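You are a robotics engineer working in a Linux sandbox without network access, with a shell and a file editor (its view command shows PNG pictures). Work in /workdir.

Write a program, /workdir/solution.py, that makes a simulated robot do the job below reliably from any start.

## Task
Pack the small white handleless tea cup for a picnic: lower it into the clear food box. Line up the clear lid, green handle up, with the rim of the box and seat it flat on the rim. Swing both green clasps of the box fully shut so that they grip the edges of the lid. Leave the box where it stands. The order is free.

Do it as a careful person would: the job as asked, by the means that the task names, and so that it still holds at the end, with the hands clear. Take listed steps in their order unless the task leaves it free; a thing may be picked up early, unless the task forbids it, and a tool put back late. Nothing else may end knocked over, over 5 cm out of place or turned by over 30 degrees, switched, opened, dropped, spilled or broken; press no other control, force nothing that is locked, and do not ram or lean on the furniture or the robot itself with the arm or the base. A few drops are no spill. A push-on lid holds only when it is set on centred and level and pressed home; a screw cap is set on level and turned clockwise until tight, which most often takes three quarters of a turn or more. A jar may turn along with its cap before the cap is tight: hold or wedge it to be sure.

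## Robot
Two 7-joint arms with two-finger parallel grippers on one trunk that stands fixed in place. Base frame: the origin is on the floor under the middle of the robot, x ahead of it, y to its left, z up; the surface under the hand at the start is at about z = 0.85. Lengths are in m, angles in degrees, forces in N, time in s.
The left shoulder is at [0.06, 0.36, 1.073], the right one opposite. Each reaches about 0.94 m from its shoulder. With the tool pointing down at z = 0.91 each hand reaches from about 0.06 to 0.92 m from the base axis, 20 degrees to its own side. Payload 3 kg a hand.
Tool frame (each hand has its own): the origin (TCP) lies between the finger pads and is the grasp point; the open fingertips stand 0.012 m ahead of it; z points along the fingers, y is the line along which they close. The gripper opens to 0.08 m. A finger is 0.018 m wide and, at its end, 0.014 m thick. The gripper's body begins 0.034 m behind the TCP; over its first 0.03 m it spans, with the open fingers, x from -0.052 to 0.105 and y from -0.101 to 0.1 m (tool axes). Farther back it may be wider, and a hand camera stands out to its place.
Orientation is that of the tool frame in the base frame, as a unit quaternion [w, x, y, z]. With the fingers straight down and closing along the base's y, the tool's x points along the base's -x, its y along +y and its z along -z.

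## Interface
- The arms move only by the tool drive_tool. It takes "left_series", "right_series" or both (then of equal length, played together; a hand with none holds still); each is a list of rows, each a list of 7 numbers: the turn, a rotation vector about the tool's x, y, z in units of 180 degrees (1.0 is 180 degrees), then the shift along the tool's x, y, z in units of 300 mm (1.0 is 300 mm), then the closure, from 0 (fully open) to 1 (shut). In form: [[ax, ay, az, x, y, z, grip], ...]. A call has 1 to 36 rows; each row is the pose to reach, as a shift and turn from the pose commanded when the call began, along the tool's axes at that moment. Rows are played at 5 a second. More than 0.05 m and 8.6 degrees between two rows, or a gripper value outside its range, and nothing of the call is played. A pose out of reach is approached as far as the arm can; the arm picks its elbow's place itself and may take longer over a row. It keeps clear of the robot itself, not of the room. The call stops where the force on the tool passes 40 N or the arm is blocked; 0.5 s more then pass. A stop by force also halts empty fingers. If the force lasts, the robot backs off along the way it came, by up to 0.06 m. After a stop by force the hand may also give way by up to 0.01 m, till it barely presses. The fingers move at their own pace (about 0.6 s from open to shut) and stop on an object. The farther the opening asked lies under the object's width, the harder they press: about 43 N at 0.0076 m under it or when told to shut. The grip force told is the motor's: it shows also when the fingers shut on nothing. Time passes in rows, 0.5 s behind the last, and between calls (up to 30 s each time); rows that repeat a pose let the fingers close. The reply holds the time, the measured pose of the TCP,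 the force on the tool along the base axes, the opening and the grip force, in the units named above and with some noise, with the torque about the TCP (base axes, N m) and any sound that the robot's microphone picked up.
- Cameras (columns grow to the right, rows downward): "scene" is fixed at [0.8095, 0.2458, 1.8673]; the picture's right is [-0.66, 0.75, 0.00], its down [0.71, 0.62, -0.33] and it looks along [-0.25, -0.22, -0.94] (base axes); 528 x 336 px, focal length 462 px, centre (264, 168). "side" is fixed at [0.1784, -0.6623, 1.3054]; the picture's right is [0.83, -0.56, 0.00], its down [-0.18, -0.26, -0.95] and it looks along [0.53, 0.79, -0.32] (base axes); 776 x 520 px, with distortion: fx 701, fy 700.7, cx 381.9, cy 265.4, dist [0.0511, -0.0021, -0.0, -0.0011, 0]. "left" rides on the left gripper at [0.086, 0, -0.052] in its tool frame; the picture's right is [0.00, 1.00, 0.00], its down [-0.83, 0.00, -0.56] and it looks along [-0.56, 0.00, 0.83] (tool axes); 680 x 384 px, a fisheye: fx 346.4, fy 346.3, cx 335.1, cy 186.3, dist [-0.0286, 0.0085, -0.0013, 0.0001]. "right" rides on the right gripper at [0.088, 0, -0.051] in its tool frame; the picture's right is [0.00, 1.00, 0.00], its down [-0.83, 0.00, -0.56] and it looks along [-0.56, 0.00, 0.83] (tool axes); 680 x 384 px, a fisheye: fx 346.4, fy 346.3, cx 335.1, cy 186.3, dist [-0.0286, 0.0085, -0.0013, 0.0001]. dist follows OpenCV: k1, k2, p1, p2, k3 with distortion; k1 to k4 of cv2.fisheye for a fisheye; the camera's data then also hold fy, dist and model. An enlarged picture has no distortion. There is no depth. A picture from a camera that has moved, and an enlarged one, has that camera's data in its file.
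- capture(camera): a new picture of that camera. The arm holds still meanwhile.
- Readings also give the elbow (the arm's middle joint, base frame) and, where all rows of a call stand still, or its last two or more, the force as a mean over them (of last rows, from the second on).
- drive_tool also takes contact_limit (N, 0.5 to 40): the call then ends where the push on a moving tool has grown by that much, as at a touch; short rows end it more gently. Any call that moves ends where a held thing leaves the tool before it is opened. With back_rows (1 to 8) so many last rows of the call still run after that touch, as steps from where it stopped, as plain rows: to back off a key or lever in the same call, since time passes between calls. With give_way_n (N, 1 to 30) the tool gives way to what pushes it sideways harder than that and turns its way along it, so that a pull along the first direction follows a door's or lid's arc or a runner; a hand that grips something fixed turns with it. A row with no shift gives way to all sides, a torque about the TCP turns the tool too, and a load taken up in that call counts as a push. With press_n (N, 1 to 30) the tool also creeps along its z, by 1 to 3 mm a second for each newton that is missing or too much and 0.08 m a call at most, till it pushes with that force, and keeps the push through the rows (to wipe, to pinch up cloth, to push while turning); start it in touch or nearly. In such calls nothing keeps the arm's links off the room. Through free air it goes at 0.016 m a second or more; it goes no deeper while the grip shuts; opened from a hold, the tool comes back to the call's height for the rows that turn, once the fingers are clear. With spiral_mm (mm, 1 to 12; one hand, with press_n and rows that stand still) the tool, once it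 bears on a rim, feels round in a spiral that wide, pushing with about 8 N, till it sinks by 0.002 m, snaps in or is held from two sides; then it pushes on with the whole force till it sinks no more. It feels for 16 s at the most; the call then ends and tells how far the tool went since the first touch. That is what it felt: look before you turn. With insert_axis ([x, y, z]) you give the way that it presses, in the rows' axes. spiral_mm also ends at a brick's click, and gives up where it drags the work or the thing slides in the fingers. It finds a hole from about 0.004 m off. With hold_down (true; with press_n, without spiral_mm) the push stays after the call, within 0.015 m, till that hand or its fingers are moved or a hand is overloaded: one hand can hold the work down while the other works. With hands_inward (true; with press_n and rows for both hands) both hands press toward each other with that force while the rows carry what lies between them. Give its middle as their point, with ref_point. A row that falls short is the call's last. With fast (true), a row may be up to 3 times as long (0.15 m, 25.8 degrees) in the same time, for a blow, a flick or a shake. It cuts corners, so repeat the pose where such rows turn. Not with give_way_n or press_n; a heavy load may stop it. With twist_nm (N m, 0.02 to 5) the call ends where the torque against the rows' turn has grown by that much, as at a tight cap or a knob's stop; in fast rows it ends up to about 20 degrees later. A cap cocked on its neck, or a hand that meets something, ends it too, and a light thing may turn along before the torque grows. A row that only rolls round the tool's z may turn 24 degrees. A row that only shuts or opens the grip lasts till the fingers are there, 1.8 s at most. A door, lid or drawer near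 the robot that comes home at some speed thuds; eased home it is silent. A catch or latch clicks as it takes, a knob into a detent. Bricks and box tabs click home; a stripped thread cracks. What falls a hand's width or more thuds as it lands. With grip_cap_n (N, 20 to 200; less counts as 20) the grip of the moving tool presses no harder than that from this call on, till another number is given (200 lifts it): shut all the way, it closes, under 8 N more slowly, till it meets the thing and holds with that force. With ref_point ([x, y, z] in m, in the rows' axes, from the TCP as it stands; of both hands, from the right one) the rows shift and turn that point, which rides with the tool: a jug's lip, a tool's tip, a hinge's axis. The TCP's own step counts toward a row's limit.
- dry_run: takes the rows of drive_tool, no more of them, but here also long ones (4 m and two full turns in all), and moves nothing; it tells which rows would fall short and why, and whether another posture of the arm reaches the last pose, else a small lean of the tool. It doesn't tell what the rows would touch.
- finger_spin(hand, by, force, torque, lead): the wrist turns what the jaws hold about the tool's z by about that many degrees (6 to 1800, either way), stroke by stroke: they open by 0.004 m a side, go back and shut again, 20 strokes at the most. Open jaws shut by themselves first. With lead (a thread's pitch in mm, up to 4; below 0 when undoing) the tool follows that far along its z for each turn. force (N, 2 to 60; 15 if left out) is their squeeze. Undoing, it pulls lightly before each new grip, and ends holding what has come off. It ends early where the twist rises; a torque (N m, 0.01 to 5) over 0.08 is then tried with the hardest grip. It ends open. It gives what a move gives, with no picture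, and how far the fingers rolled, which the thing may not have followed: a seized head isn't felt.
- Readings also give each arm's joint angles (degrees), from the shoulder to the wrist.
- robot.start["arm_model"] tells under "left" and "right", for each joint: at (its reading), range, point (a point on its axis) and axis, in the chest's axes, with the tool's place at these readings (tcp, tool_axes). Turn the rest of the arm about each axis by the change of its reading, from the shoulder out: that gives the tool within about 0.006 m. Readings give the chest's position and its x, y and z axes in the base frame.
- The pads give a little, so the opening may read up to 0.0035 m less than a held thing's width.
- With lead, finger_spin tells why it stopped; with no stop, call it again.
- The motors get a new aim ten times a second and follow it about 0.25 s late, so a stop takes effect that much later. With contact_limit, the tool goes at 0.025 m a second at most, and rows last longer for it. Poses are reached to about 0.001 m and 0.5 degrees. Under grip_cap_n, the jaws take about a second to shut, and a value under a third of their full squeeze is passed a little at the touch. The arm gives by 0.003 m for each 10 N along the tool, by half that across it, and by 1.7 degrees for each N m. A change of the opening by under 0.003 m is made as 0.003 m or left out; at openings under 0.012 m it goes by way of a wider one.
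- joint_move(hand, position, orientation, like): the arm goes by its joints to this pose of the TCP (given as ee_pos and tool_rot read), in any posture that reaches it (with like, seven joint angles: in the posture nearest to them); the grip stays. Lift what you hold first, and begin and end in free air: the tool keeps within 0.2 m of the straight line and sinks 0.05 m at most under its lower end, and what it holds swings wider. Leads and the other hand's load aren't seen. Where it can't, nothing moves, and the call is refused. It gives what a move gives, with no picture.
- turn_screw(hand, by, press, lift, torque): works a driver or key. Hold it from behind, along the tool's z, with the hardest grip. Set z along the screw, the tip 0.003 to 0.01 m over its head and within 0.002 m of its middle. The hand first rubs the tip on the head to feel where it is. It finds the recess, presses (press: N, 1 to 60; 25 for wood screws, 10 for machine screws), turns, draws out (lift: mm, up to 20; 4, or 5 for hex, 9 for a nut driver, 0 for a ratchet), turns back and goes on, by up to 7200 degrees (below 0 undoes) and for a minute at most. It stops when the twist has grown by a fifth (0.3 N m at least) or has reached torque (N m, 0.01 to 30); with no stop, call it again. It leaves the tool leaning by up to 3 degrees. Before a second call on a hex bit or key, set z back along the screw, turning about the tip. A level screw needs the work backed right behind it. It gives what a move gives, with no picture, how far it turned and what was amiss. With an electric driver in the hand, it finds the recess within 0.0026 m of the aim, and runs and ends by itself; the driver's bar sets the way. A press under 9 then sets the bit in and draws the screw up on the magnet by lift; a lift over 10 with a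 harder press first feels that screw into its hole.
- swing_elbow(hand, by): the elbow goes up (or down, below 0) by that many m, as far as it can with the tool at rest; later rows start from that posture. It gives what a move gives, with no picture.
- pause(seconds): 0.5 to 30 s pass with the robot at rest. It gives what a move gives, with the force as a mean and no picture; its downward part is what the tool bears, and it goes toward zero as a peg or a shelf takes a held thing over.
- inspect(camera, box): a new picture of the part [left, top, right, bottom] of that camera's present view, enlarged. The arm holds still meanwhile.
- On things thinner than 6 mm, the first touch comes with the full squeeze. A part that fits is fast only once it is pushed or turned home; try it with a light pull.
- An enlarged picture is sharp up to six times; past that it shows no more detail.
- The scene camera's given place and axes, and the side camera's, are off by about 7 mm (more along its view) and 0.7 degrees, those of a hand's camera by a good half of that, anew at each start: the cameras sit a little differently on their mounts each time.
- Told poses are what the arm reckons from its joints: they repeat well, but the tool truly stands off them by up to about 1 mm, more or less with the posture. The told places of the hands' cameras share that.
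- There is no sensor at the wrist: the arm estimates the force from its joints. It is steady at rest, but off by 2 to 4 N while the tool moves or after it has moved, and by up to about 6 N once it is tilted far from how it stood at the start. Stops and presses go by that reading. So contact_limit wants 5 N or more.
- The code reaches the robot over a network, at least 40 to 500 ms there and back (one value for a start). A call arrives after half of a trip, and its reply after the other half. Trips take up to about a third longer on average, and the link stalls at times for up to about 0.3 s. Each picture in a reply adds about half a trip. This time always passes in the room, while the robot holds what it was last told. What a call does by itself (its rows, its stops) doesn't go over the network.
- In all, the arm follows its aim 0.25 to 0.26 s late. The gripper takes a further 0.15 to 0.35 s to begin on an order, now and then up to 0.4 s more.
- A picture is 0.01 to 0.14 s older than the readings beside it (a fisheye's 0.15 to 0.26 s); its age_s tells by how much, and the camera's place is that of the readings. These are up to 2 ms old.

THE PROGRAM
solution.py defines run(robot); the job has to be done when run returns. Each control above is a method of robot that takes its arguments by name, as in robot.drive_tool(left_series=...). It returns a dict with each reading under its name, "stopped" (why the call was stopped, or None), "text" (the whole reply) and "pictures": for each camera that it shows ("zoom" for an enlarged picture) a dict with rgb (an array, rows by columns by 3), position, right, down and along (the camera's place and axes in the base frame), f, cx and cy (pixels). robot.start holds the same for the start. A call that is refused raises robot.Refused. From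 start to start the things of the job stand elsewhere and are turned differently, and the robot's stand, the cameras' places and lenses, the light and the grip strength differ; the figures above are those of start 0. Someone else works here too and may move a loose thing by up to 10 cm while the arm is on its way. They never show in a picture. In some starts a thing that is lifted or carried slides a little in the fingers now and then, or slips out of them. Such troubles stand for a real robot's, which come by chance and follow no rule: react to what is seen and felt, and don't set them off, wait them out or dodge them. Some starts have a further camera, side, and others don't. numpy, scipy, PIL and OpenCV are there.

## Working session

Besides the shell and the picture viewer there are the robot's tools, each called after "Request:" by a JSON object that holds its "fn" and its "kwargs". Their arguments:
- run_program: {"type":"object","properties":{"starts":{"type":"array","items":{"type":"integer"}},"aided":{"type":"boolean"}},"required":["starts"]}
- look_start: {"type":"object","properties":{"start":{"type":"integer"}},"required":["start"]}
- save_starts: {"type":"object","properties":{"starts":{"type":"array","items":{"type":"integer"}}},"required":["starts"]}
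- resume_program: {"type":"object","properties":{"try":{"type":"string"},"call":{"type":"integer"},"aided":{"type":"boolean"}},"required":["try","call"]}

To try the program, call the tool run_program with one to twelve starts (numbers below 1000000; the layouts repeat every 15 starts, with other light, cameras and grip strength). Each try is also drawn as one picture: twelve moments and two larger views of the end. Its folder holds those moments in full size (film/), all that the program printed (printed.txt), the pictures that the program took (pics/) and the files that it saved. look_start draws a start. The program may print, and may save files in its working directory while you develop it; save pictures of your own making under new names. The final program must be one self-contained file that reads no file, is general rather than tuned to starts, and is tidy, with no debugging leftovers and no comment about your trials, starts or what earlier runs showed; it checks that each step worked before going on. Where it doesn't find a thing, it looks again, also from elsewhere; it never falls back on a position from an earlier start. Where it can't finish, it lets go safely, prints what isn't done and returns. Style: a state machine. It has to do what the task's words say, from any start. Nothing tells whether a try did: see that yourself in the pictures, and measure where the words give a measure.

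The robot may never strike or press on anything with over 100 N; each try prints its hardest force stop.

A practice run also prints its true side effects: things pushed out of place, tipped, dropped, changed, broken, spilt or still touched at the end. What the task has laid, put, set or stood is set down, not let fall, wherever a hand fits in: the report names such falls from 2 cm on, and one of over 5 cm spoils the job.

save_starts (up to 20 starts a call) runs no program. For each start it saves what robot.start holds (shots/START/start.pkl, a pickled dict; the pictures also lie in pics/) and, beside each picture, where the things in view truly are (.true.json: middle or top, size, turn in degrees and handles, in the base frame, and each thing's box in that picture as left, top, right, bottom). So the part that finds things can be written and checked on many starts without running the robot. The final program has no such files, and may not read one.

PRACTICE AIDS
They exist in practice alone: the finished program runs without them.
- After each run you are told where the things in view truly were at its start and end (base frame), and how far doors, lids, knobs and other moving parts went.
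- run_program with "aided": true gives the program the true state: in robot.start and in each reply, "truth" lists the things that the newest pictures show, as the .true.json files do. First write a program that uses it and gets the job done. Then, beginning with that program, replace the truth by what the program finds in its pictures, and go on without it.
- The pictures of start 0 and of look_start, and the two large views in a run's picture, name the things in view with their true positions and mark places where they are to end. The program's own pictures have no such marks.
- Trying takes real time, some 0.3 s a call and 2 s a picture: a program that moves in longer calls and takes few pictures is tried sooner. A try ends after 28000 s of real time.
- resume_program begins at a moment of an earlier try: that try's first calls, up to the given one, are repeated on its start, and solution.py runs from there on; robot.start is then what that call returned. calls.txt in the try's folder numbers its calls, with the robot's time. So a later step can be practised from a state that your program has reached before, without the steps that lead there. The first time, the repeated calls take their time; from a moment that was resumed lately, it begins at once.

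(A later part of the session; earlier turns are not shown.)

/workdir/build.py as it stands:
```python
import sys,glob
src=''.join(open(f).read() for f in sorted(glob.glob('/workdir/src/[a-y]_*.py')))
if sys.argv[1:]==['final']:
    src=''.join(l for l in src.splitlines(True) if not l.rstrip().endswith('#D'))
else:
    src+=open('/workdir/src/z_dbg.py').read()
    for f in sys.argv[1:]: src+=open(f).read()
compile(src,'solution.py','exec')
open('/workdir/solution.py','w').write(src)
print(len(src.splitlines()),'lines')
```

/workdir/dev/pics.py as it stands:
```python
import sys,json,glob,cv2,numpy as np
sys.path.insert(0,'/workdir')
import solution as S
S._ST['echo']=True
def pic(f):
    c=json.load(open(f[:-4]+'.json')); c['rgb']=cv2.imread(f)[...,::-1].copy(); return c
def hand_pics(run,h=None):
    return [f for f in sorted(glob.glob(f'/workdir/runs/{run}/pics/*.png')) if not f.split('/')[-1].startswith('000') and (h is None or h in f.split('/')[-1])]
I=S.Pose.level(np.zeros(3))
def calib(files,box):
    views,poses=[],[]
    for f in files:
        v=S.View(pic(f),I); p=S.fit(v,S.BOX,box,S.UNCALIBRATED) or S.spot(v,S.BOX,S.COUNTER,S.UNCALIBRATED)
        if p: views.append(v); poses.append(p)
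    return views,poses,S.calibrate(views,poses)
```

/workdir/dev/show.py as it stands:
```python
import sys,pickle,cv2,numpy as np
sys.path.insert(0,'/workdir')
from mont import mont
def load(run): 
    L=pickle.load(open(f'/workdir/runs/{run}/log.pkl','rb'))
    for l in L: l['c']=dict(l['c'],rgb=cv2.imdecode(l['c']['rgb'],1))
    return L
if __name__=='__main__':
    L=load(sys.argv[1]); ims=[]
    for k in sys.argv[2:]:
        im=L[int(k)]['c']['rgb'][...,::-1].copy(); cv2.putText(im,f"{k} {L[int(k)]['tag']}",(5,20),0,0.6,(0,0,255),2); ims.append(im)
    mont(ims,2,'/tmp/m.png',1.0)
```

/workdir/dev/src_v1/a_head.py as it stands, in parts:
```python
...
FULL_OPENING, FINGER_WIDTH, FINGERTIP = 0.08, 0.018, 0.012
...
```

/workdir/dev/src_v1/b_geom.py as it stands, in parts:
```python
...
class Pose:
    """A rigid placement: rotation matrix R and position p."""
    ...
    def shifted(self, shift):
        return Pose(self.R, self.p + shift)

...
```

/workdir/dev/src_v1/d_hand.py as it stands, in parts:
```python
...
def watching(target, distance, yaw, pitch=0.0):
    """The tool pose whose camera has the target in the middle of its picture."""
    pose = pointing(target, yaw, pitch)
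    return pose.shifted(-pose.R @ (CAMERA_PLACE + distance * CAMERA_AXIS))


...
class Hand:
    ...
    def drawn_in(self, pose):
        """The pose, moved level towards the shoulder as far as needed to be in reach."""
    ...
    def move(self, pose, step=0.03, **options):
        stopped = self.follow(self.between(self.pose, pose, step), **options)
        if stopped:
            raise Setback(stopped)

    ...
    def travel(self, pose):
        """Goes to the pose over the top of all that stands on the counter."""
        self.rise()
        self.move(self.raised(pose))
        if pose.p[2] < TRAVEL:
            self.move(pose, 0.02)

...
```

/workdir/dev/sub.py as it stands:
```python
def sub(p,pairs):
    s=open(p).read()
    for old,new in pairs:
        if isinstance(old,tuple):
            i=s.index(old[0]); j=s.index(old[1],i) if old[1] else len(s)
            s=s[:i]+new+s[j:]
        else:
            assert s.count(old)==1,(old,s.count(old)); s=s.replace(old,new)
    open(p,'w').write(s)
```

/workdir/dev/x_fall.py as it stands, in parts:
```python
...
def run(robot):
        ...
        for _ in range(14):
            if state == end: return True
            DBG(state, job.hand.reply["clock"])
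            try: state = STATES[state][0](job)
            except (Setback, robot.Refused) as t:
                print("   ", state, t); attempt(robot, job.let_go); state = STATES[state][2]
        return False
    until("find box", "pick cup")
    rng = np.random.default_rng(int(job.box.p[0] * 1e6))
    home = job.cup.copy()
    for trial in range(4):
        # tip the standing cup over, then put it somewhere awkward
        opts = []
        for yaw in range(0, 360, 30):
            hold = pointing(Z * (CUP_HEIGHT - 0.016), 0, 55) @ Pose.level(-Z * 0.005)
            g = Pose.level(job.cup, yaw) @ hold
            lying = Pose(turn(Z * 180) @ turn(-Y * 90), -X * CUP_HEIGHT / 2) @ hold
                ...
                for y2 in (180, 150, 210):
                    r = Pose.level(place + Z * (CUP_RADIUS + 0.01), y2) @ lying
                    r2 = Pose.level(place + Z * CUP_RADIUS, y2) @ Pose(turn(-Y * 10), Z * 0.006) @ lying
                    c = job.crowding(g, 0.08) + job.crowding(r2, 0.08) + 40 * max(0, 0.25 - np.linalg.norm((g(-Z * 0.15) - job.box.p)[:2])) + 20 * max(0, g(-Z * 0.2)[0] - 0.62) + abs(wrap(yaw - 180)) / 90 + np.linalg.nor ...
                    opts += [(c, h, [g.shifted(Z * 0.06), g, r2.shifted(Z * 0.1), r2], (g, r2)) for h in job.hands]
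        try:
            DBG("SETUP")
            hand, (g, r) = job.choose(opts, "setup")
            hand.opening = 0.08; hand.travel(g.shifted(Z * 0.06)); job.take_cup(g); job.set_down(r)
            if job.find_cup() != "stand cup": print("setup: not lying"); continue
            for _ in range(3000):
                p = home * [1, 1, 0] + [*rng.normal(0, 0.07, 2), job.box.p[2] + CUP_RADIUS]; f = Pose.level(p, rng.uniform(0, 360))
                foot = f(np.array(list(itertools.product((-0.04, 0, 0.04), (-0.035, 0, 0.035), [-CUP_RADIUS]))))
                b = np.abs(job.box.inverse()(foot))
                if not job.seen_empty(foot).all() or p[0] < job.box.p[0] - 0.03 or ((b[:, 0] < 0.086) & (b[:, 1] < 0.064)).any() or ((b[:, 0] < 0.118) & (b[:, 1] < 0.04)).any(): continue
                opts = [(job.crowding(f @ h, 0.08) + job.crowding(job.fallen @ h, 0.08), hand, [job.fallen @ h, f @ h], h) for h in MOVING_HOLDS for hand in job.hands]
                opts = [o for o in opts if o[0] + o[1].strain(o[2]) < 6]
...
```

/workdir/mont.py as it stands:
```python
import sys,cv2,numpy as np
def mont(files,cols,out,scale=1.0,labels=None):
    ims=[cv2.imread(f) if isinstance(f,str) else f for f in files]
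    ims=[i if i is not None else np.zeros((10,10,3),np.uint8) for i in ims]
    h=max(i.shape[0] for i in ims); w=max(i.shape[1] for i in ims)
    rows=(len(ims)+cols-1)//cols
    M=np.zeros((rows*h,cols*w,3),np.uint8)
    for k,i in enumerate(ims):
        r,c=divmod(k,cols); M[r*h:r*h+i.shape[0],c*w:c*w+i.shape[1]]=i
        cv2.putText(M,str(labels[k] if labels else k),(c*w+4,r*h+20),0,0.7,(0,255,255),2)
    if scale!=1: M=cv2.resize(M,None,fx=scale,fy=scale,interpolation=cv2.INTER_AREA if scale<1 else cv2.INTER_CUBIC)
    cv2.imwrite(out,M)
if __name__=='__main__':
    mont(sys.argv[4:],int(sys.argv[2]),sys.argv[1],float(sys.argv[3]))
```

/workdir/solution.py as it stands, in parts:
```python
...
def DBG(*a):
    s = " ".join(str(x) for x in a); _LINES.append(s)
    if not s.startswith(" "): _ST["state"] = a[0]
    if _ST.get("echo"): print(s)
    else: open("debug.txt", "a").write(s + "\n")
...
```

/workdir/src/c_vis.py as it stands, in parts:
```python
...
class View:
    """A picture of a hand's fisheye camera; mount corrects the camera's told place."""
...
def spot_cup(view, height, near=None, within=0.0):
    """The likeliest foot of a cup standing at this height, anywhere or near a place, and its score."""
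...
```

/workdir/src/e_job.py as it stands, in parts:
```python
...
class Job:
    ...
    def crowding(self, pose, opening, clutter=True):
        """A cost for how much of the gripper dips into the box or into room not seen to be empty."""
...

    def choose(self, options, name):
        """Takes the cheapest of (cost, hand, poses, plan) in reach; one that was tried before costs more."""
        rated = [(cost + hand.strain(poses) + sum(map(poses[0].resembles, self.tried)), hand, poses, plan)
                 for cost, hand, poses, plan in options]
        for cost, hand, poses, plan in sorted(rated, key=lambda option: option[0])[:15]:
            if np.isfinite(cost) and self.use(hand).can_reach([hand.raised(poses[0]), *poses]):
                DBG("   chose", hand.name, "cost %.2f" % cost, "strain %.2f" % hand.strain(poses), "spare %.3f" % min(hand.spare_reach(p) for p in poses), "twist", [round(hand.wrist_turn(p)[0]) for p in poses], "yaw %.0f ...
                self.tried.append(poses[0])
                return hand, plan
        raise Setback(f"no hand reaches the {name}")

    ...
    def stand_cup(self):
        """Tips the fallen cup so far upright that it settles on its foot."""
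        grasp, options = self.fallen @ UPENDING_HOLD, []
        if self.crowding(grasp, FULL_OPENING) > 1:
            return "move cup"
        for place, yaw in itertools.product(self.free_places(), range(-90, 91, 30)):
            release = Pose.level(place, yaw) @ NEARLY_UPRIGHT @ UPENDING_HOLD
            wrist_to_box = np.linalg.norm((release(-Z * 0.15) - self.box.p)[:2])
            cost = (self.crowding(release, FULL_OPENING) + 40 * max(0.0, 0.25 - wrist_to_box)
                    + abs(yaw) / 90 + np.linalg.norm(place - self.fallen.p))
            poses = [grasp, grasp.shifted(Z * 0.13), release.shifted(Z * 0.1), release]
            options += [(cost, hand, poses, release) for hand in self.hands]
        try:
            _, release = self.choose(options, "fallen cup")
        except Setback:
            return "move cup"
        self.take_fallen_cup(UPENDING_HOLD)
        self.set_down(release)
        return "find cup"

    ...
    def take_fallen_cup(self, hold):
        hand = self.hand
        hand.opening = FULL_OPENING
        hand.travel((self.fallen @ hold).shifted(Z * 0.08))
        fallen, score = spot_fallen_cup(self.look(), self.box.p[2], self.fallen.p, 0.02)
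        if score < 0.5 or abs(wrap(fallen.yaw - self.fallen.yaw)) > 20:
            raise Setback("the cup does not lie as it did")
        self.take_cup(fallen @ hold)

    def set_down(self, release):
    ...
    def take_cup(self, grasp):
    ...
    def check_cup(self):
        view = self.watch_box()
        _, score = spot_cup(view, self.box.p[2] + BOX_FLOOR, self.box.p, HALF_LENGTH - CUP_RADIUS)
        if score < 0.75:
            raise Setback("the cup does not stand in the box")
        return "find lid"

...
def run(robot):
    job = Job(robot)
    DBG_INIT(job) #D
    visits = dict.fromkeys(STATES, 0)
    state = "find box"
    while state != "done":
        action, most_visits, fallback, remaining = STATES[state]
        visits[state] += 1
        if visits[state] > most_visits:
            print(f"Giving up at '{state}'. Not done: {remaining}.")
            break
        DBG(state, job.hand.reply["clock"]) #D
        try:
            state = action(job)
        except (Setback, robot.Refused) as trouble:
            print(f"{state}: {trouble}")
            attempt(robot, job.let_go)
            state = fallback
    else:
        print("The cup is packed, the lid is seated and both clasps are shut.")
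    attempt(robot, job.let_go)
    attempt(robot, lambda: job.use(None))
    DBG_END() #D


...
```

Request:
{"fn": "run_program", "kwargs": {"starts": [1,8,9,12], "aided": true}}

```text
start 1: the program ran to its end; ended at 402 s after 189 calls; force stops 0; side effects: none; picture: runs/037_start1/film.png
truly, at the start (base frame, m): small tea cup middle [0.574, 0.367, 0.885], turned -90.0 degrees; clear food box middle [0.561, 0.079, 0.891], turned 179.0 degrees; clear box lid middle [0.572, -0.207, 0.869], turned -11.0 degrees; clear box top [0.561, 0.079, 0.933], turned 179.0 degrees; green box clasp middle [0.559, -0.024, 0.913], turned to 100.0 degrees (shut 0.0, open 150.0); green box clasp middle [0.563, 0.182, 0.913], turned to 100.0 degrees (shut 0.0, open 150.0)
truly, at the end (base frame, m): small tea cup middle [0.554, 0.396, 0.885], turned -60.0 degrees; clear food box middle [0.561, 0.079, 0.891], turned 179.0 degrees; clear box lid middle [0.572, -0.207, 0.869], turned -11.0 degrees; clear box top [0.561, 0.079, 0.933], turned 179.0 degrees; green box clasp middle [0.559, -0.024, 0.913], turned to 100.0 degrees (shut 0.0, open 150.0); green box clasp middle [0.563, 0.182, 0.913], turned to 100.0 degrees (shut 0.0, open 150.0)
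truly, parts that move: green box clasp turns from 0 (shut) to 150 (open) degrees: 100 at the start, 100 to 100 on the way, 100 at the end; green box clasp turns from 0 (shut) to 150 (open) degrees: 100 at the start, 100 to 100 on the way, 100 at the end; top drawer unit drawer slides from 0 (shut) to 663 (open) mm: 0 at the start, 0 to 0 on the way, 0 at the end; right pot cupboard door turns from 0 (shut) to 108 (open) degrees: 0 at the start, 0 to 0 on the way, 0 at the end; kettle switch turns from 0 (shut) to 14 (open) degrees: 0 at the start, 0 to 0 on the way, 0 at the end
setup: the cup did not meet the counter
0 ok [] ['0.571, 0.363, 0.885] -90.0 0'] ['0.571, 0.363, 0.885] -90.0 0'] []
setup: the cup did not meet the counter
1 ok [] ['0.566, 0.357, 0.885] -91.0 0'] ['0.566, 0.357, 0.885] -91.0 0'] []
2 ok ['stand'] ['0.628, 0.405, 0.88] 76.0 88'] ['0.553, 0.398, 0.885] -75.0 0'] ['0.0593']
3 ok ['stand'] ['0.602, 0.434, 0.88] 62.0 88'] ['0.554, 0.396, 0.885] -60.0 0'] ['0.0614']

start 8: the program ran to its end; ended at 538 s after 268 calls; force stops 0; side effects: none; picture: runs/037_start8/film.png
truly, at the start (base frame, m): small tea cup middle [0.591, 0.225, 0.885], turned 143.0 degrees; clear food box middle [0.555, 0.062, 0.891], turned -110.0 degrees; clear box lid middle [0.618, -0.209, 0.869], turned -136.0 degrees; clear box top [0.555, 0.062, 0.933], turned -110.0 degrees; green box clasp middle [0.652, 0.027, 0.913], turned to 100.0 degrees (shut 0.0, open 150.0); green box clasp middle [0.459, 0.097, 0.913], turned to 100.0 degrees (shut 0.0, open 150.0)
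truly, at the end (base frame, m): small tea cup middle [0.532, 0.3, 0.88], turned 156.0 degrees; clear food box middle [0.555, 0.062, 0.891], turned -110.0 degrees; clear box lid middle [0.618, -0.209, 0.869], turned -136.0 degrees; clear box top [0.555, 0.062, 0.933], turned -110.0 degrees; green box clasp middle [0.652, 0.027, 0.913], turned to 100.0 degrees (shut 0.0, open 150.0); green box clasp middle [0.459, 0.097, 0.913], turned to 100.0 degrees (shut 0.0, open 150.0)
truly, parts that move: green box clasp turns from 0 (shut) to 150 (open) degrees: 100 at the start, 100 to 100 on the way, 100 at the end; green box clasp turns from 0 (shut) to 150 (open) degrees: 100 at the start, 100 to 100 on the way, 100 at the end; top drawer unit drawer slides from 0 (shut) to 663 (open) mm: 0 at the start, 0 to 0 on the way, 0 at the end; second drawer unit drawer slides from 0 (shut) to 663 (open) mm: 0 at the start, 0 to 0 on the way, 0 at the end; right pot cupboard door turns from 0 (shut) to 108 (open) degrees: 0 at the start, 0 to 0 on the way, 0 at the end
setup: what was held has slipped out of the fingers
0 ok [] ['0.612, 0.213, 0.885] 28.0 0'] ['0.612, 0.213, 0.885] 28.0 0'] []
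    stand cup the cup does not lie as it did
    stand cup the cup does not lie as it did
    stand cup the cup does not lie as it did
1 ok ['stand', 'stand', 'stand', 'stand'] ['0.536, 0.261, 0.879] 158.0 88'] ['0.548, 0.341, 0.885] 71.0 0'] ['0.06']
    stand cup the cup does not lie as it did
    stand cup the cup does not lie as it did
    stand cup the cup does not lie as it did
    stand cup the cup does not lie as it did
    stand cup the cup does not lie as it did
    stand cup the cup does not lie as it did
    stand cup the cup does not lie as it did
2 FAILED ['stand', 'stand', 'stand', 'stand', 'stand', 'stand', 'stand'] ['0.532, 0.3, 0.88] 156.0 88'] ['0.532, 0.3, 0.88] 156.0 88'] []

start 9: the program ran to its end; ended at 516 s after 250 calls; force stops 0; side effects: none; picture: runs/037_start9/film.png
truly, at the start (base frame, m): small tea cup middle [0.57, 0.176, 0.885], turned 121.0 degrees; clear food box middle [0.694, 0.009, 0.891], turned -3.0 degrees; clear box lid middle [0.677, -0.22, 0.869], turned 74.0 degrees; clear box top [0.694, 0.009, 0.933], turned -3.0 degrees; green box clasp middle [0.7, 0.111, 0.913], turned to 100.0 degrees (shut 0.0, open 150.0); green box clasp middle [0.688, -0.094, 0.913], turned to 100.0 degrees (shut 0.0, open 150.0); mug middle [0.86, 0.18, 0.897], turned 110.0 degrees
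truly, at the end (base frame, m): small tea cup middle [0.688, 0.293, 0.885], turned -135.0 degrees; clear food box middle [0.694, 0.009, 0.891], turned -3.0 degrees; clear box lid middle [0.677, -0.22, 0.869], turned 74.0 degrees; clear box top [0.694, 0.009, 0.933], turned -3.0 degrees; green box clasp middle [0.7, 0.111, 0.913], turned to 100.0 degrees (shut 0.0, open 150.0); green box clasp middle [0.688, -0.094, 0.913], turned to 100.0 degrees (shut 0.0, open 150.0)
truly, parts that move: green box clasp turns from 0 (shut) to 150 (open) degrees: 100 at the start, 100 to 100 on the way, 100 at the end; green box clasp turns from 0 (shut) to 150 (open) degrees: 100 at the start, 100 to 100 on the way, 100 at the end; top drawer unit drawer slides from 0 (shut) to 663 (open) mm: 0 at the start, 0 to 0 on the way, 0 at the end; kettle switch turns from 0 (shut) to 14 (open) degrees: 0 at the start, 0 to 0 on the way, 0 at the end; right pot cupboard door turns from 0 (shut) to 108 (open) degrees: 0 at the start, 0 to 0 on the way, 0 at the end
0 ok ['stand'] ['0.677, 0.243, 0.88] -94.0 88'] ['0.686, 0.296, 0.885] 166.0 0'] ['0.0594']
1 ok ['stand'] ['0.673, 0.199, 0.879] -113.0 89'] ['0.687, 0.293, 0.885] 164.0 0'] ['0.0592']
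2 ok ['stand'] ['0.67, 0.258, 0.88] -79.0 88'] ['0.683, 0.299, 0.885] -174.0 0'] ['0.0607']
3 ok ['stand'] ['0.676, 0.19, 0.879] -33.0 88'] ['0.688, 0.293, 0.885] -135.0 0'] ['0.0598']

start 12: the program ran to its end; ended at 542 s after 279 calls; force stops 0; side effects: none; picture: runs/037_start12/film.png
truly, at the start (base frame, m): small tea cup middle [0.742, 0.242, 0.885], turned 96.0 degrees; clear food box middle [0.65, -0.01, 0.891], turned 114.0 degrees; clear box lid middle [0.683, -0.209, 0.869], turned 180.0 degrees; clear box top [0.65, -0.01, 0.933], turned 114.0 degrees; green box clasp middle [0.556, -0.051, 0.913], turned to 100.0 degrees (shut 0.0, open 150.0); green box clasp middle [0.744, 0.031, 0.913], turned to 100.0 degrees (shut 0.0, open 150.0); mug middle [0.86, 0.23, 0.897], turned 110.0 degrees
truly, at the end (base frame, m): small tea cup middle [0.639, 0.246, 0.885], turned 46.0 degrees; clear food box middle [0.65, -0.01, 0.891], turned 114.0 degrees; clear box lid middle [0.683, -0.209, 0.869], turned 180.0 degrees; clear box top [0.65, -0.01, 0.933], turned 114.0 degrees; green box clasp middle [0.556, -0.051, 0.913], turned to 100.0 degrees (shut 0.0, open 150.0); green box clasp middle [0.744, 0.031, 0.913], turned to 100.0 degrees (shut 0.0, open 150.0)
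truly, parts that move: green box clasp turns from 0 (shut) to 150 (open) degrees: 100 at the start, 100 to 100 on the way, 100 at the end; green box clasp turns from 0 (shut) to 150 (open) degrees: 100 at the start, 100 to 100 on the way, 100 at the end; top drawer unit drawer slides from 0 (shut) to 663 (open) mm: 0 at the start, 0 to 0 on the way, 0 at the end; right pot cupboard door turns from 0 (shut) to 108 (open) degrees: 0 at the start, 0 to 0 on the way, 0 at the end; second drawer unit drawer slides from 0 (shut) to 663 (open) mm: 0 at the start, 0 to 0 on the way, 0 at the end
0 ok ['stand', 'move', 'stand'] ['0.638, 0.259, 0.88] 140.0 88'] ['0.639, 0.248, 0.885] 79.0 0'] ['0.0696', '0.0596']
1 ok ['stand'] ['0.63, 0.241, 0.88] -27.0 88'] ['0.639, 0.253, 0.885] 79.0 0'] ['0.0602']
setup: no hand reaches the setup2
2 ok ['stand'] ['0.64, 0.234, 0.88] -91.0 88'] ['0.639, 0.251, 0.885] 46.0 0'] ['0.0593']
3 ok ['stand'] ['0.648, 0.166, 0.879] 150.0 89'] ['0.639, 0.246, 0.885] 46.0 0'] ['0.0595']
```

```bash
cd /workdir; tail -22 runs/037_start8/debug.txt | sed 's/; box.*//' | cut -c1-200; grep -h -A1 "fallen" runs/037_start*/debug.txt | grep fallen | awk '{print $2, $NF}' | tr '\n' ';'; N=$(grep -o "look#[0-9]*" runs/037_start8/debug.txt | tail -1 | tr -dc 0-9); python3 dev/show.py 037_start8 $((N-1)) $N
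```

```text
   cup 0.56 [855.   -0.  849.4]
   fallen 1.00 [532.  300.  879.9] 67 taper 0.44
stand cup 489.0
   chose left cost 4.58 strain 0.18 spare 0.262 twist [-63, -63, -104, -104] yaw -113 lean 25 
  look#37 left t 498.6  cup [0.532, 0.3, 0.88] 156.0 88
   fallen 0.34 [515.  302.  879.9] 129 taper -0.89
find cup 500.4
  look#38 left t 505.3  cup [0.532, 0.3, 0.88] 156.0 88
   cup 0.55 [855.   -0.  849.4]
   fallen 1.00 [532.  299.  879.9] 69 taper 0.59
stand cup 505.3
   chose left cost 5.58 strain 0.18 spare 0.266 twist [-61, -61, -104, -104] yaw -111 lean 25 
  look#39 left t 515.4  cup [0.532, 0.3, 0.88] 156.0 88
   fallen 0.26 [510.  290.  879.9] 167 taper 2.00
find cup 517.1
  look#40 left t 522.1  cup [0.532, 0.3, 0.88] 156.0 88
   cup 0.51 [630.   65.  849.4]
   fallen 1.00 [532.  300.  879.9] 67 taper 0.50
stand cup 522.1
   chose left cost 6.58 strain 0.18 spare 0.262 twist [-63, -63, -104, -104] yaw -113 lean 25 
  look#41 left t 532.4  cup [0.532, 0.3, 0.88] 156.0 88
   fallen 0.36 [519.  305.  879.9] 137 taper -1.24
0.61 0.07;0.57 0.41;0.59 -0.22;0.99 -0.37;0.81 -0.64;1.00 0.41;0.67 0.74;0.60 -0.05;0.99 -0.62;0.77 -0.65;1.00 0.62;0.74 0.76;0.61 -0.02;0.70 1.98;0.98 -0.80;0.86 -0.70;1.00 0.69;0.94 0.68;0.97 0.70;0.65 0.82;0.45 -0.77;0.98 -0.61;0.83 -0.71;1.00 -0.51;0.68 -0.80;0.45 -1.02;0.98 -0.45;0.98 -0.50;0.66 -0.77;0.43 -1.15;0.98 -0.44;0.85 -0.73;0.99 0.71;0.56 0.40;0.44 -0.33;0.45 1.25;0.44 0.59;0.94 0.69;0.97 0.64;0.46 1.30;0.46 0.02;0.95 -0.64;0.96 -0.73;1.00 0.70;0.33 0.81;1.00 0.67;0.28 0.48;1.00 0.64;0.32 -0.19;1.00 0.63;0.50 0.08;0.46 0.68;0.99 0.53;0.84 0.69;1.00 0.83;0.35 0.53;1.00 0.57;0.36 1.30;1.00 0.59;0.35 0.05;1.00 0.43;0.36 0.21;1.00 0.44;0.34 -0.89;1.00 0.59;0.26 2.00;1.00 0.50;0.36 -1.24;0.35 -0.16;0.95 -0.52;0.83 -0.69;0.96 -0.70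;0.68 -0.71;0.56 2.06;0.95 -0.72;0.81 -0.64;0.95 0.54;0.72 0.67;0.55 1.99;0.94 -0.33;0.79 -0.62;0.96 -0.64;0.68 -0.79;0.55 2.06;0.96 -0.62;0.83 -0.73;0.98 0.53;0.53 0.76;0.36 -0.08;
```

View /tmp/m.png

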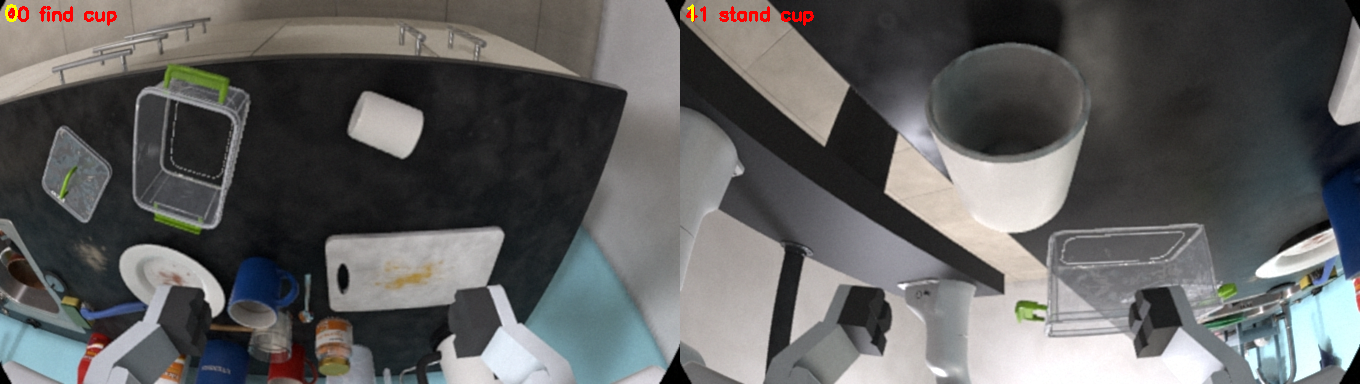

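```bash
cd /workdir; python3 - <<'E'
import sys; sys.path.insert(0,'dev')
from sub import sub
sub('src/e_job.py',[
('''    def choose(self, options, name):''','''    def times_tried(self, pose):
        return sum(map(pose.resembles, self.tried))

    def choose(self, options, name):'''),
('sum(map(poses[0].resembles, self.tried)), hand','self.times_tried(poses[0]), hand'),
('if self.crowding(grasp, FULL_OPENING) > 1:','if self.crowding(grasp, FULL_OPENING) + self.times_tried(grasp) > 1.5:'),
('''        hand.travel((self.fallen @ hold).shifted(Z * 0.08))
''','''        hand.travel(hand.drawn_in(watching(self.fallen.p, 0.21, (self.fallen @ hold).yaw + 180, 10)))
'''),
('''        self.take_cup(fallen @ hold)
''','''        hand.move((fallen @ hold).shifted(Z * 0.09))
        self.take_cup(fallen @ hold)
'''),
])
sub('dev/x_fall.py',[('0, 0, 55)','0, 0, 55)')] if 0 else [('job.take_cup(g); job.set_down(r)','job.take_cup(g); job.set_down(r.shifted(-Z * 0.004))'),('job.box.p[0] * 1e6','job.box.p[0] * 1e7')])
E
python3 build.py dev/x_fall.py; cat > dev/pr.sh <<'E'
for d in /workdir/runs/$1_*; do echo "== $(basename $d)"; cat $d/printed.txt; done
E
```

```text
1174 lines
```

Request:
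{"fn": "run_program", "kwargs": {"starts": [8,4,5,11], "aided": true}}

```text
start 8: the program ran to its end; ended at 1672 s after 710 calls; force stops 0; side effects: none; picture: runs/038_start8/film.png
truly, at the start (base frame, m): small tea cup middle [0.591, 0.225, 0.885], turned 143.0 degrees; clear food box middle [0.555, 0.062, 0.891], turned -110.0 degrees; clear box lid middle [0.618, -0.209, 0.869], turned -136.0 degrees; clear box top [0.555, 0.062, 0.933], turned -110.0 degrees; green box clasp middle [0.652, 0.027, 0.913], turned to 100.0 degrees (shut 0.0, open 150.0); green box clasp middle [0.459, 0.097, 0.913], turned to 100.0 degrees (shut 0.0, open 150.0)
truly, at the end (base frame, m): small tea cup middle [0.483, 0.287, 0.885], turned 167.0 degrees; clear food box middle [0.555, 0.062, 0.891], turned -110.0 degrees; clear box lid middle [0.618, -0.209, 0.869], turned -136.0 degrees; clear box top [0.555, 0.062, 0.933], turned -110.0 degrees; green box clasp middle [0.652, 0.027, 0.913], turned to 100.0 degrees (shut 0.0, open 150.0); green box clasp middle [0.459, 0.097, 0.913], turned to 100.0 degrees (shut 0.0, open 150.0)
truly, parts that move: green box clasp turns from 0 (shut) to 150 (open) degrees: 100 at the start, 100 to 100 on the way, 100 at the end; green box clasp turns from 0 (shut) to 150 (open) degrees: 100 at the start, 100 to 100 on the way, 100 at the end; top drawer unit drawer slides from 0 (shut) to 663 (open) mm: 0 at the start, 0 to 0 on the way, 0 at the end; second drawer unit drawer slides from 0 (shut) to 663 (open) mm: 0 at the start, 0 to 0 on the way, 0 at the end; right pot cupboard door turns from 0 (shut) to 108 (open) degrees: 0 at the start, 0 to 0 on the way, 0 at the end
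0 ok ['stand', 'move', 'stand'] ['0.553, 0.211, 0.88] -1.0 88'] ['0.544, 0.343, 0.885] -162.0 0'] ['0.0576', '0.0595']
setup: what was held has slipped out of the fingers
    find cup the cup is not to be seen
    find cup the cup is not to be seen
    find cup the cup is not to be seen
    find cup the cup is not to be seen
    find cup the cup is not to be seen
    find cup the cup is not to be seen
    find cup the cup is not to be seen
    find cup the cup is not to be seen
    find cup the cup is not to be seen
    find cup the cup is not to be seen
    find cup the cup is not to be seen
    find cup the cup is not to be seen
    find cup the cup is not to be seen
    find cup the cup is not to be seen
1 FAILED [] ['0.483, 0.287, 0.885] 167.0 180'] ['0.483, 0.287, 0.885] 167.0 180'] []

start 4: the program ran to its end; ended at 537 s after 264 calls; force stops 0; side effects: none; picture: runs/038_start4/film.png
truly, at the start (base frame, m): small tea cup middle [0.635, 0.311, 0.885], turned 112.0 degrees; clear food box middle [0.632, 0.18, 0.891], turned 87.0 degrees; clear box lid middle [0.563, -0.075, 0.869], turned 140.0 degrees; clear box top [0.632, 0.18, 0.933], turned 87.0 degrees; green box clasp middle [0.529, 0.185, 0.913], turned to 100.0 degrees (shut 0.0, open 150.0); green box clasp middle [0.735, 0.175, 0.913], turned to 100.0 degrees (shut 0.0, open 150.0); lunch plate middle [0.85, -0.02, 0.862], turned -90.0 degrees
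truly, at the end (base frame, m): small tea cup middle [0.621, 0.496, 0.885], turned -124.0 degrees; clear food box middle [0.632, 0.18, 0.891], turned 87.0 degrees; clear box lid middle [0.563, -0.075, 0.869], turned 140.0 degrees; clear box top [0.632, 0.18, 0.933], turned 87.0 degrees; green box clasp middle [0.529, 0.185, 0.913], turned to 100.0 degrees (shut 0.0, open 150.0); green box clasp middle [0.735, 0.175, 0.913], turned to 100.0 degrees (shut 0.0, open 150.0)
truly, parts that move: green box clasp turns from 0 (shut) to 150 (open) degrees: 100 at the start, 100 to 100 on the way, 100 at the end; green box clasp turns from 0 (shut) to 150 (open) degrees: 100 at the start, 100 to 100 on the way, 100 at the end; top drawer unit drawer slides from 0 (shut) to 663 (open) mm: 0 at the start, 0 to 0 on the way, 0 at the end; kettle switch turns from 0 (shut) to 14 (open) degrees: 0 at the start, 0 to 0 on the way, 0 at the end; kettle lid turns from 0 (shut) to 82 (open) degrees: -0 at the start, -0 to -0 on the way, -0 at the end; second drawer unit drawer slides from 0 (shut) to 663 (open) mm: 0 at the start, 0 to 0 on the way, 0 at the end; right pot cupboard door turns from 0 (shut) to 108 (open) degrees: 0 at the start, 0 to 0 on the way, 0 at the end
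0 ok ['stand'] ['0.653, 0.489, 0.879] 63.0 88'] ['0.619, -0.25, 0.885] -124.0 0'] ['0.0606']
1 ok ['stand'] ['0.634, 0.43, 0.879] 98.0 88'] ['0.622, -0.25, 0.885] -145.0 0'] ['0.0606']
2 ok ['stand'] ['0.618, 0.352, 0.88] 59.0 88'] ['0.622, -0.248, 0.885] -151.0 0'] ['0.0612']
3 ok ['stand'] ['0.616, 0.357, 0.88] 87.0 88'] ['0.621, 0.496, 0.885] -124.0 0'] ['0.061']

start 5: the program ran to its end; ended at 1720 s after 780 calls; force stops 0; side effects: tea cup broken; tea cup was dropped, not set down; picture: runs/038_start5/film.png
truly, at the start (base frame, m): small tea cup middle [0.73, 0.152, 0.885], turned -30.0 degrees; clear food box middle [0.616, -0.002, 0.891], turned 179.0 degrees; clear box lid middle [0.59, -0.241, 0.869], turned 38.0 degrees; clear box top [0.616, -0.002, 0.933], turned 179.0 degrees; green box clasp middle [0.614, -0.105, 0.913], turned to 100.0 degrees (shut 0.0, open 150.0); green box clasp middle [0.618, 0.101, 0.913], turned to 100.0 degrees (shut 0.0, open 150.0); mug middle [0.86, 0.13, 0.897], turned 110.0 degrees; plastic board middle [0.87, 0.38, 0.855], turned -88.0 degrees; lid middle [1.035, 0.24, 0.949], turned -70.0 degrees; teaspoon middle [0.94, 0.19, 0.857], turned -5.0 degrees
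truly, at the end (base frame, m): small tea cup middle [8.269, -6.951, -59.982], turned 89.0 degrees; clear food box middle [0.616, -0.005, 0.891], turned 179.0 degrees; clear box lid middle [0.59, -0.241, 0.869], turned 38.0 degrees; clear box top [0.616, -0.005, 0.933], turned 179.0 degrees; green box clasp middle [0.613, -0.107, 0.913], turned to 100.0 degrees (shut 0.0, open 150.0); green box clasp middle [0.618, 0.09, 0.902], turned to 150.0 degrees (shut 0.0, open 150.0)
truly, parts that move: green box clasp turns from 0 (shut) to 150 (open) degrees: 100 at the start, 100 to 100 on the way, 100 at the end; green box clasp turns from 0 (shut) to 150 (open) degrees: 100 at the start, 100 to 100 on the way, 100 at the end; top drawer unit drawer slides from 0 (shut) to 663 (open) mm: 0 at the start, 0 to 0 on the way, 0 at the end; green box clasp turns from 0 (shut) to 150 (open) degrees: 100 at the start, 100 to 100 on the way, 100 at the end; green box clasp turns from 0 (shut) to 150 (open) degrees: 150 at the start, 150 to 150 on the way, 150 at the end; green box clasp turns from 0 (shut) to 150 (open) degrees: 150 at the start, 150 to 150 on the way, 150 at the end; right pot cupboard door turns from 0 (shut) to 108 (open) degrees: 0 at the start, 0 to 0 on the way, 0 at the end; kettle switch turns from 0 (shut) to 14 (open) degrees: 0 at the start, 0 to 0 on the way, 0 at the end
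0 ok ['stand', 'move', 'stand'] ['0.611, 0.186, 0.88] -112.0 88'] ['0.612, 0.299, 0.885] -47.0 0'] ['0.0697', '0.0599']
1 ok ['stand', 'move', 'stand'] ['0.687, 0.167, 0.88] 50.0 88'] ['0.607, 0.3, 0.885] -48.0 0'] ['0.0694', '0.0599']
setup: what was held has slipped out of the fingers
    find cup the cup is not to be seen
    find cup the cup is not to be seen
    find cup the cup is not to be seen
    find cup the cup is not to be seen
    find cup the cup is not to be seen
    find cup the cup is not to be seen
    find cup the cup is not to be seen
    find cup the cup is not to be seen
    find cup the cup is not to be seen
    find cup the cup is not to be seen
    find cup the cup is not to be seen
    find cup the cup is not to be seen
    find cup the cup is not to be seen
    find cup the cup is not to be seen
2 FAILED [] ['8.269, -6.951, -59.982] 89.0 59'] ['8.269, -6.951, -59.982] 89.0 59'] []

start 11: the program ran to its end; ended at 593 s after 239 calls; force stops 0; side effects: none; picture: runs/038_start11/film.png
truly, at the start (base frame, m): small tea cup middle [0.759, 0.262, 0.885], turned 114.0 degrees; clear food box middle [0.663, 0.109, 0.891], turned 130.0 degrees; clear box lid middle [0.751, -0.249, 0.869], turned 37.0 degrees; clear box top [0.663, 0.109, 0.933], turned 130.0 degrees; green box clasp middle [0.585, 0.042, 0.913], turned to 100.0 degrees (shut 0.0, open 150.0); green box clasp middle [0.741, 0.175, 0.913], turned to 100.0 degrees (shut 0.0, open 150.0)
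truly, at the end (base frame, m): small tea cup middle [0.654, 0.393, 0.885], turned -164.0 degrees; clear food box middle [0.663, 0.109, 0.891], turned 130.0 degrees; clear box lid middle [0.751, -0.249, 0.869], turned 37.0 degrees; clear box top [0.663, 0.109, 0.933], turned 130.0 degrees; green box clasp middle [0.585, 0.042, 0.913], turned to 100.0 degrees (shut 0.0, open 150.0); green box clasp middle [0.741, 0.175, 0.913], turned to 100.0 degrees (shut 0.0, open 150.0)
truly, parts that move: green box clasp turns from 0 (shut) to 150 (open) degrees: 100 at the start, 100 to 100 on the way, 100 at the end; green box clasp turns from 0 (shut) to 150 (open) degrees: 100 at the start, 100 to 100 on the way, 100 at the end; top drawer unit drawer slides from 0 (shut) to 663 (open) mm: 0 at the start, 0 to 0 on the way, 0 at the end; kettle switch turns from 0 (shut) to 14 (open) degrees: 0 at the start, 0 to 0 on the way, 0 at the end; right pot cupboard door turns from 0 (shut) to 108 (open) degrees: 0 at the start, 0 to 0 on the way, 0 at the end
setup: no hand reaches the setup2
0 ok ['stand', 'move', 'stand'] ['0.664, 0.293, 0.88] 81.0 88'] ['0.656, 0.396, 0.885] -138.0 0'] ['0.0694', '0.0598']
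1 ok ['stand'] ['0.724, 0.331, 0.88] 78.0 88'] ['0.652, 0.396, 0.885] -144.0 0'] ['0.0603']
setup: no hand reaches the setup2
2 ok ['stand'] ['0.664, 0.252, 0.88] 53.0 88'] ['0.654, 0.395, 0.885] -139.0 0'] ['0.0594']
3 ok ['stand'] ['0.635, 0.436, 0.88] 155.0 88'] ['0.654, 0.393, 0.885] -164.0 0'] ['0.0595']
```

```bash
cd /workdir; awk '/^stand cup/{p=1} /^(SETUP|find cup)/{p=0} p' runs/038_start4/debug.txt | sed 's/; box.*//' | cut -c1-210 | head -24; grep -h -A1 "^stand cup" runs/03[78]*/debug.txt | grep -c "dry"; grep -h -A16 "^stand cup" runs/03[78]*/debug.txt | grep "dry" | cut -c1-120 | sed 's/row [0-9, ]*//g' | cut -c1-70 | sort | uniq -c
```

```text
stand cup 119.5
   chose left cost 0.81 strain 0.07 spare 0.051 twist [3, 3, -88, -88] yaw -28 lean 25 
  look#13 left t 129.4  cup [0.653, 0.489, 0.879] 63.0 88
   fallen 0.84 [648.  491.  880.3] 154 taper 0.59
   width 0.0606
   stop stopped in row 18 (left hand): the force on the tool changed by as much as was asked; the commanded pose now l [ 629.5 -249.6  916.7] [0.1, 2.6, 0.8]
stand cup 243.9
   chose left cost 0.75 strain 0.07 spare 0.051 twist [47, 47, -88, -88] yaw 9 lean 25 
  look#18 left t 252.4  cup [0.634, 0.43, 0.879] 98.0 88
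   fallen 0.92 [631.  430.  880.3] 9 taper -0.64
   width 0.0606
   stop stopped in row 18 (left hand): the force on the tool changed by as much as was asked; the commanded pose now l [ 634.3 -249.3  915.6] [0.5, 2.3, 1.4]
stand cup 367.6
   chose left cost 0.67 strain 0.07 spare 0.051 twist [17, 17, -88, -88] yaw -28 lean 25 
  look#23 left t 375.6  cup [0.618, 0.352, 0.88] 59.0 88
   fallen 0.94 [614.  354.  880.3] 154 taper 0.68
   width 0.0612
   stop stopped in row 19 (left hand): the force on the tool changed by as much as was asked; the commanded pose now l [ 634.6 -250.3  915.7] [2.2, 3.8, 1.2]
stand cup 492.0
   dry left hand would fall short: row 6, 7 (row 6: joint 7 at its end (1 is at the shoulder); short by 0.04 m and 59.0 degrees; another posture of the arm reaches the last pose)
   chose left cost 1.27 strain 0.41 spare 0.325 twist [45, 45, -119, -119] yaw -0 lean 25 
  look#28 left t 500.1  cup [0.616, 0.357, 0.88] 87.0 88
   fallen 0.93 [612.  357.  880.3] 0 taper -0.59
   width 0.061
5
      1    dry left hand would fall short: (: joint 7 at its end (1 is at the 
     29    dry right hand would fall short: (: the arm is stretched; short by 
```

```bash
cd /workdir; python3 - <<'E'
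import sys; sys.path.insert(0,'dev')
from sub import sub
sub('src/e_job.py',[
('+ abs(yaw) / 90 + np.linalg.norm(place - self.fallen.p))','+ abs(yaw) / 90 + 3 * np.linalg.norm(place - self.fallen.p))'),
('''            options += [(cost, hand, poses, release) for hand in self.hands]
''','''            options += [(cost + 0.5 * (hand is not self.hand), hand, poses, release) for hand in self.hands]
'''),
('''    state = "find box"
    while''','''    state, setbacks = "find box", 0
    while'''),
('if visits[state] > most_visits:','if visits[state] > most_visits or setbacks > 3:'),
('''            state = action(job)
''','''            state, setbacks = action(job), 0
'''),
('''            state = fallback
''','''            state, setbacks = fallback, setbacks + 1
'''),
])
E
grep -h -A4 "^check cup" runs/02[3-8]*/debug.txt | grep "^   cup" | awk '{print $2}' | sort -n | head -5 | tr '\n' ' '
python3 build.py final; awk 'length > 115 {print FILENAME": "FNR": "length}' solution.py; sed -n '/^def run/,$p' solution.py
```

```text
0.85 0.94 0.99 0.99 1.00 1073 lines
def run(robot):
    job = Job(robot)
    visits = dict.fromkeys(STATES, 0)
    state, setbacks = "find box", 0
    while state != "done":
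        action, most_visits, fallback, remaining = STATES[state]
        visits[state] += 1
        if visits[state] > most_visits or setbacks > 3:
            print(f"Giving up at '{state}'. Not done: {remaining}.")
            break
        try:
            state, setbacks = action(job), 0
        except (Setback, robot.Refused) as trouble:
            print(f"{state}: {trouble}")
            attempt(robot, job.let_go)
            state, setbacks = fallback, setbacks + 1
    else:
        print("The cup is packed, the lid is seated and both clasps are shut.")
    attempt(robot, job.let_go)
    attempt(robot, lambda: job.use(None))


def attempt(robot, action):
    try:
        action()
    except (Setback, robot.Refused) as trouble:
        print(f"While clearing the hands: {trouble}")
```

```bash
cd /workdir; python3 build.py; cd /tmp; python3 - <<'E'
import sys; sys.path.insert(0,'/workdir/dev')
from pics import *
from show import load
S.DBG=lambda *a:None
r=[]
for d in sorted(glob.glob('/workdir/runs/02[6-8]*')):
    L=load(d.split('/')[-1]); box=[l['box'] for l in L if l['tag']=='find cup'][0]; box=S.Pose(*box)
    for l in L:
        if l['tag']=='calibrate':
            m=[x['mount'] for x in L if x['h']==l['h']][-1]
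            r.append(S.spot_cup(S.View(l['c'],S.Pose(*m)),0.854,box.p,S.HALF_LENGTH-S.CUP_RADIUS)[1])
print(len(r),np.round(np.sort(r)[-6:],2).tolist())
E
```

```text
1121 lines
288 [0.46000000834465027, 0.46000000834465027, 0.4699999988079071, 0.4699999988079071, 0.49000000953674316, 0.5099999904632568]
```

```bash
cd /workdir; sed -i 's/if score < 0.75:/if score < 0.68:/' src/e_job.py; python3 build.py final; cp solution.py dev/final_v2.py; grep -c "DBG" solution.py
```

```text
1073 lines
0
```

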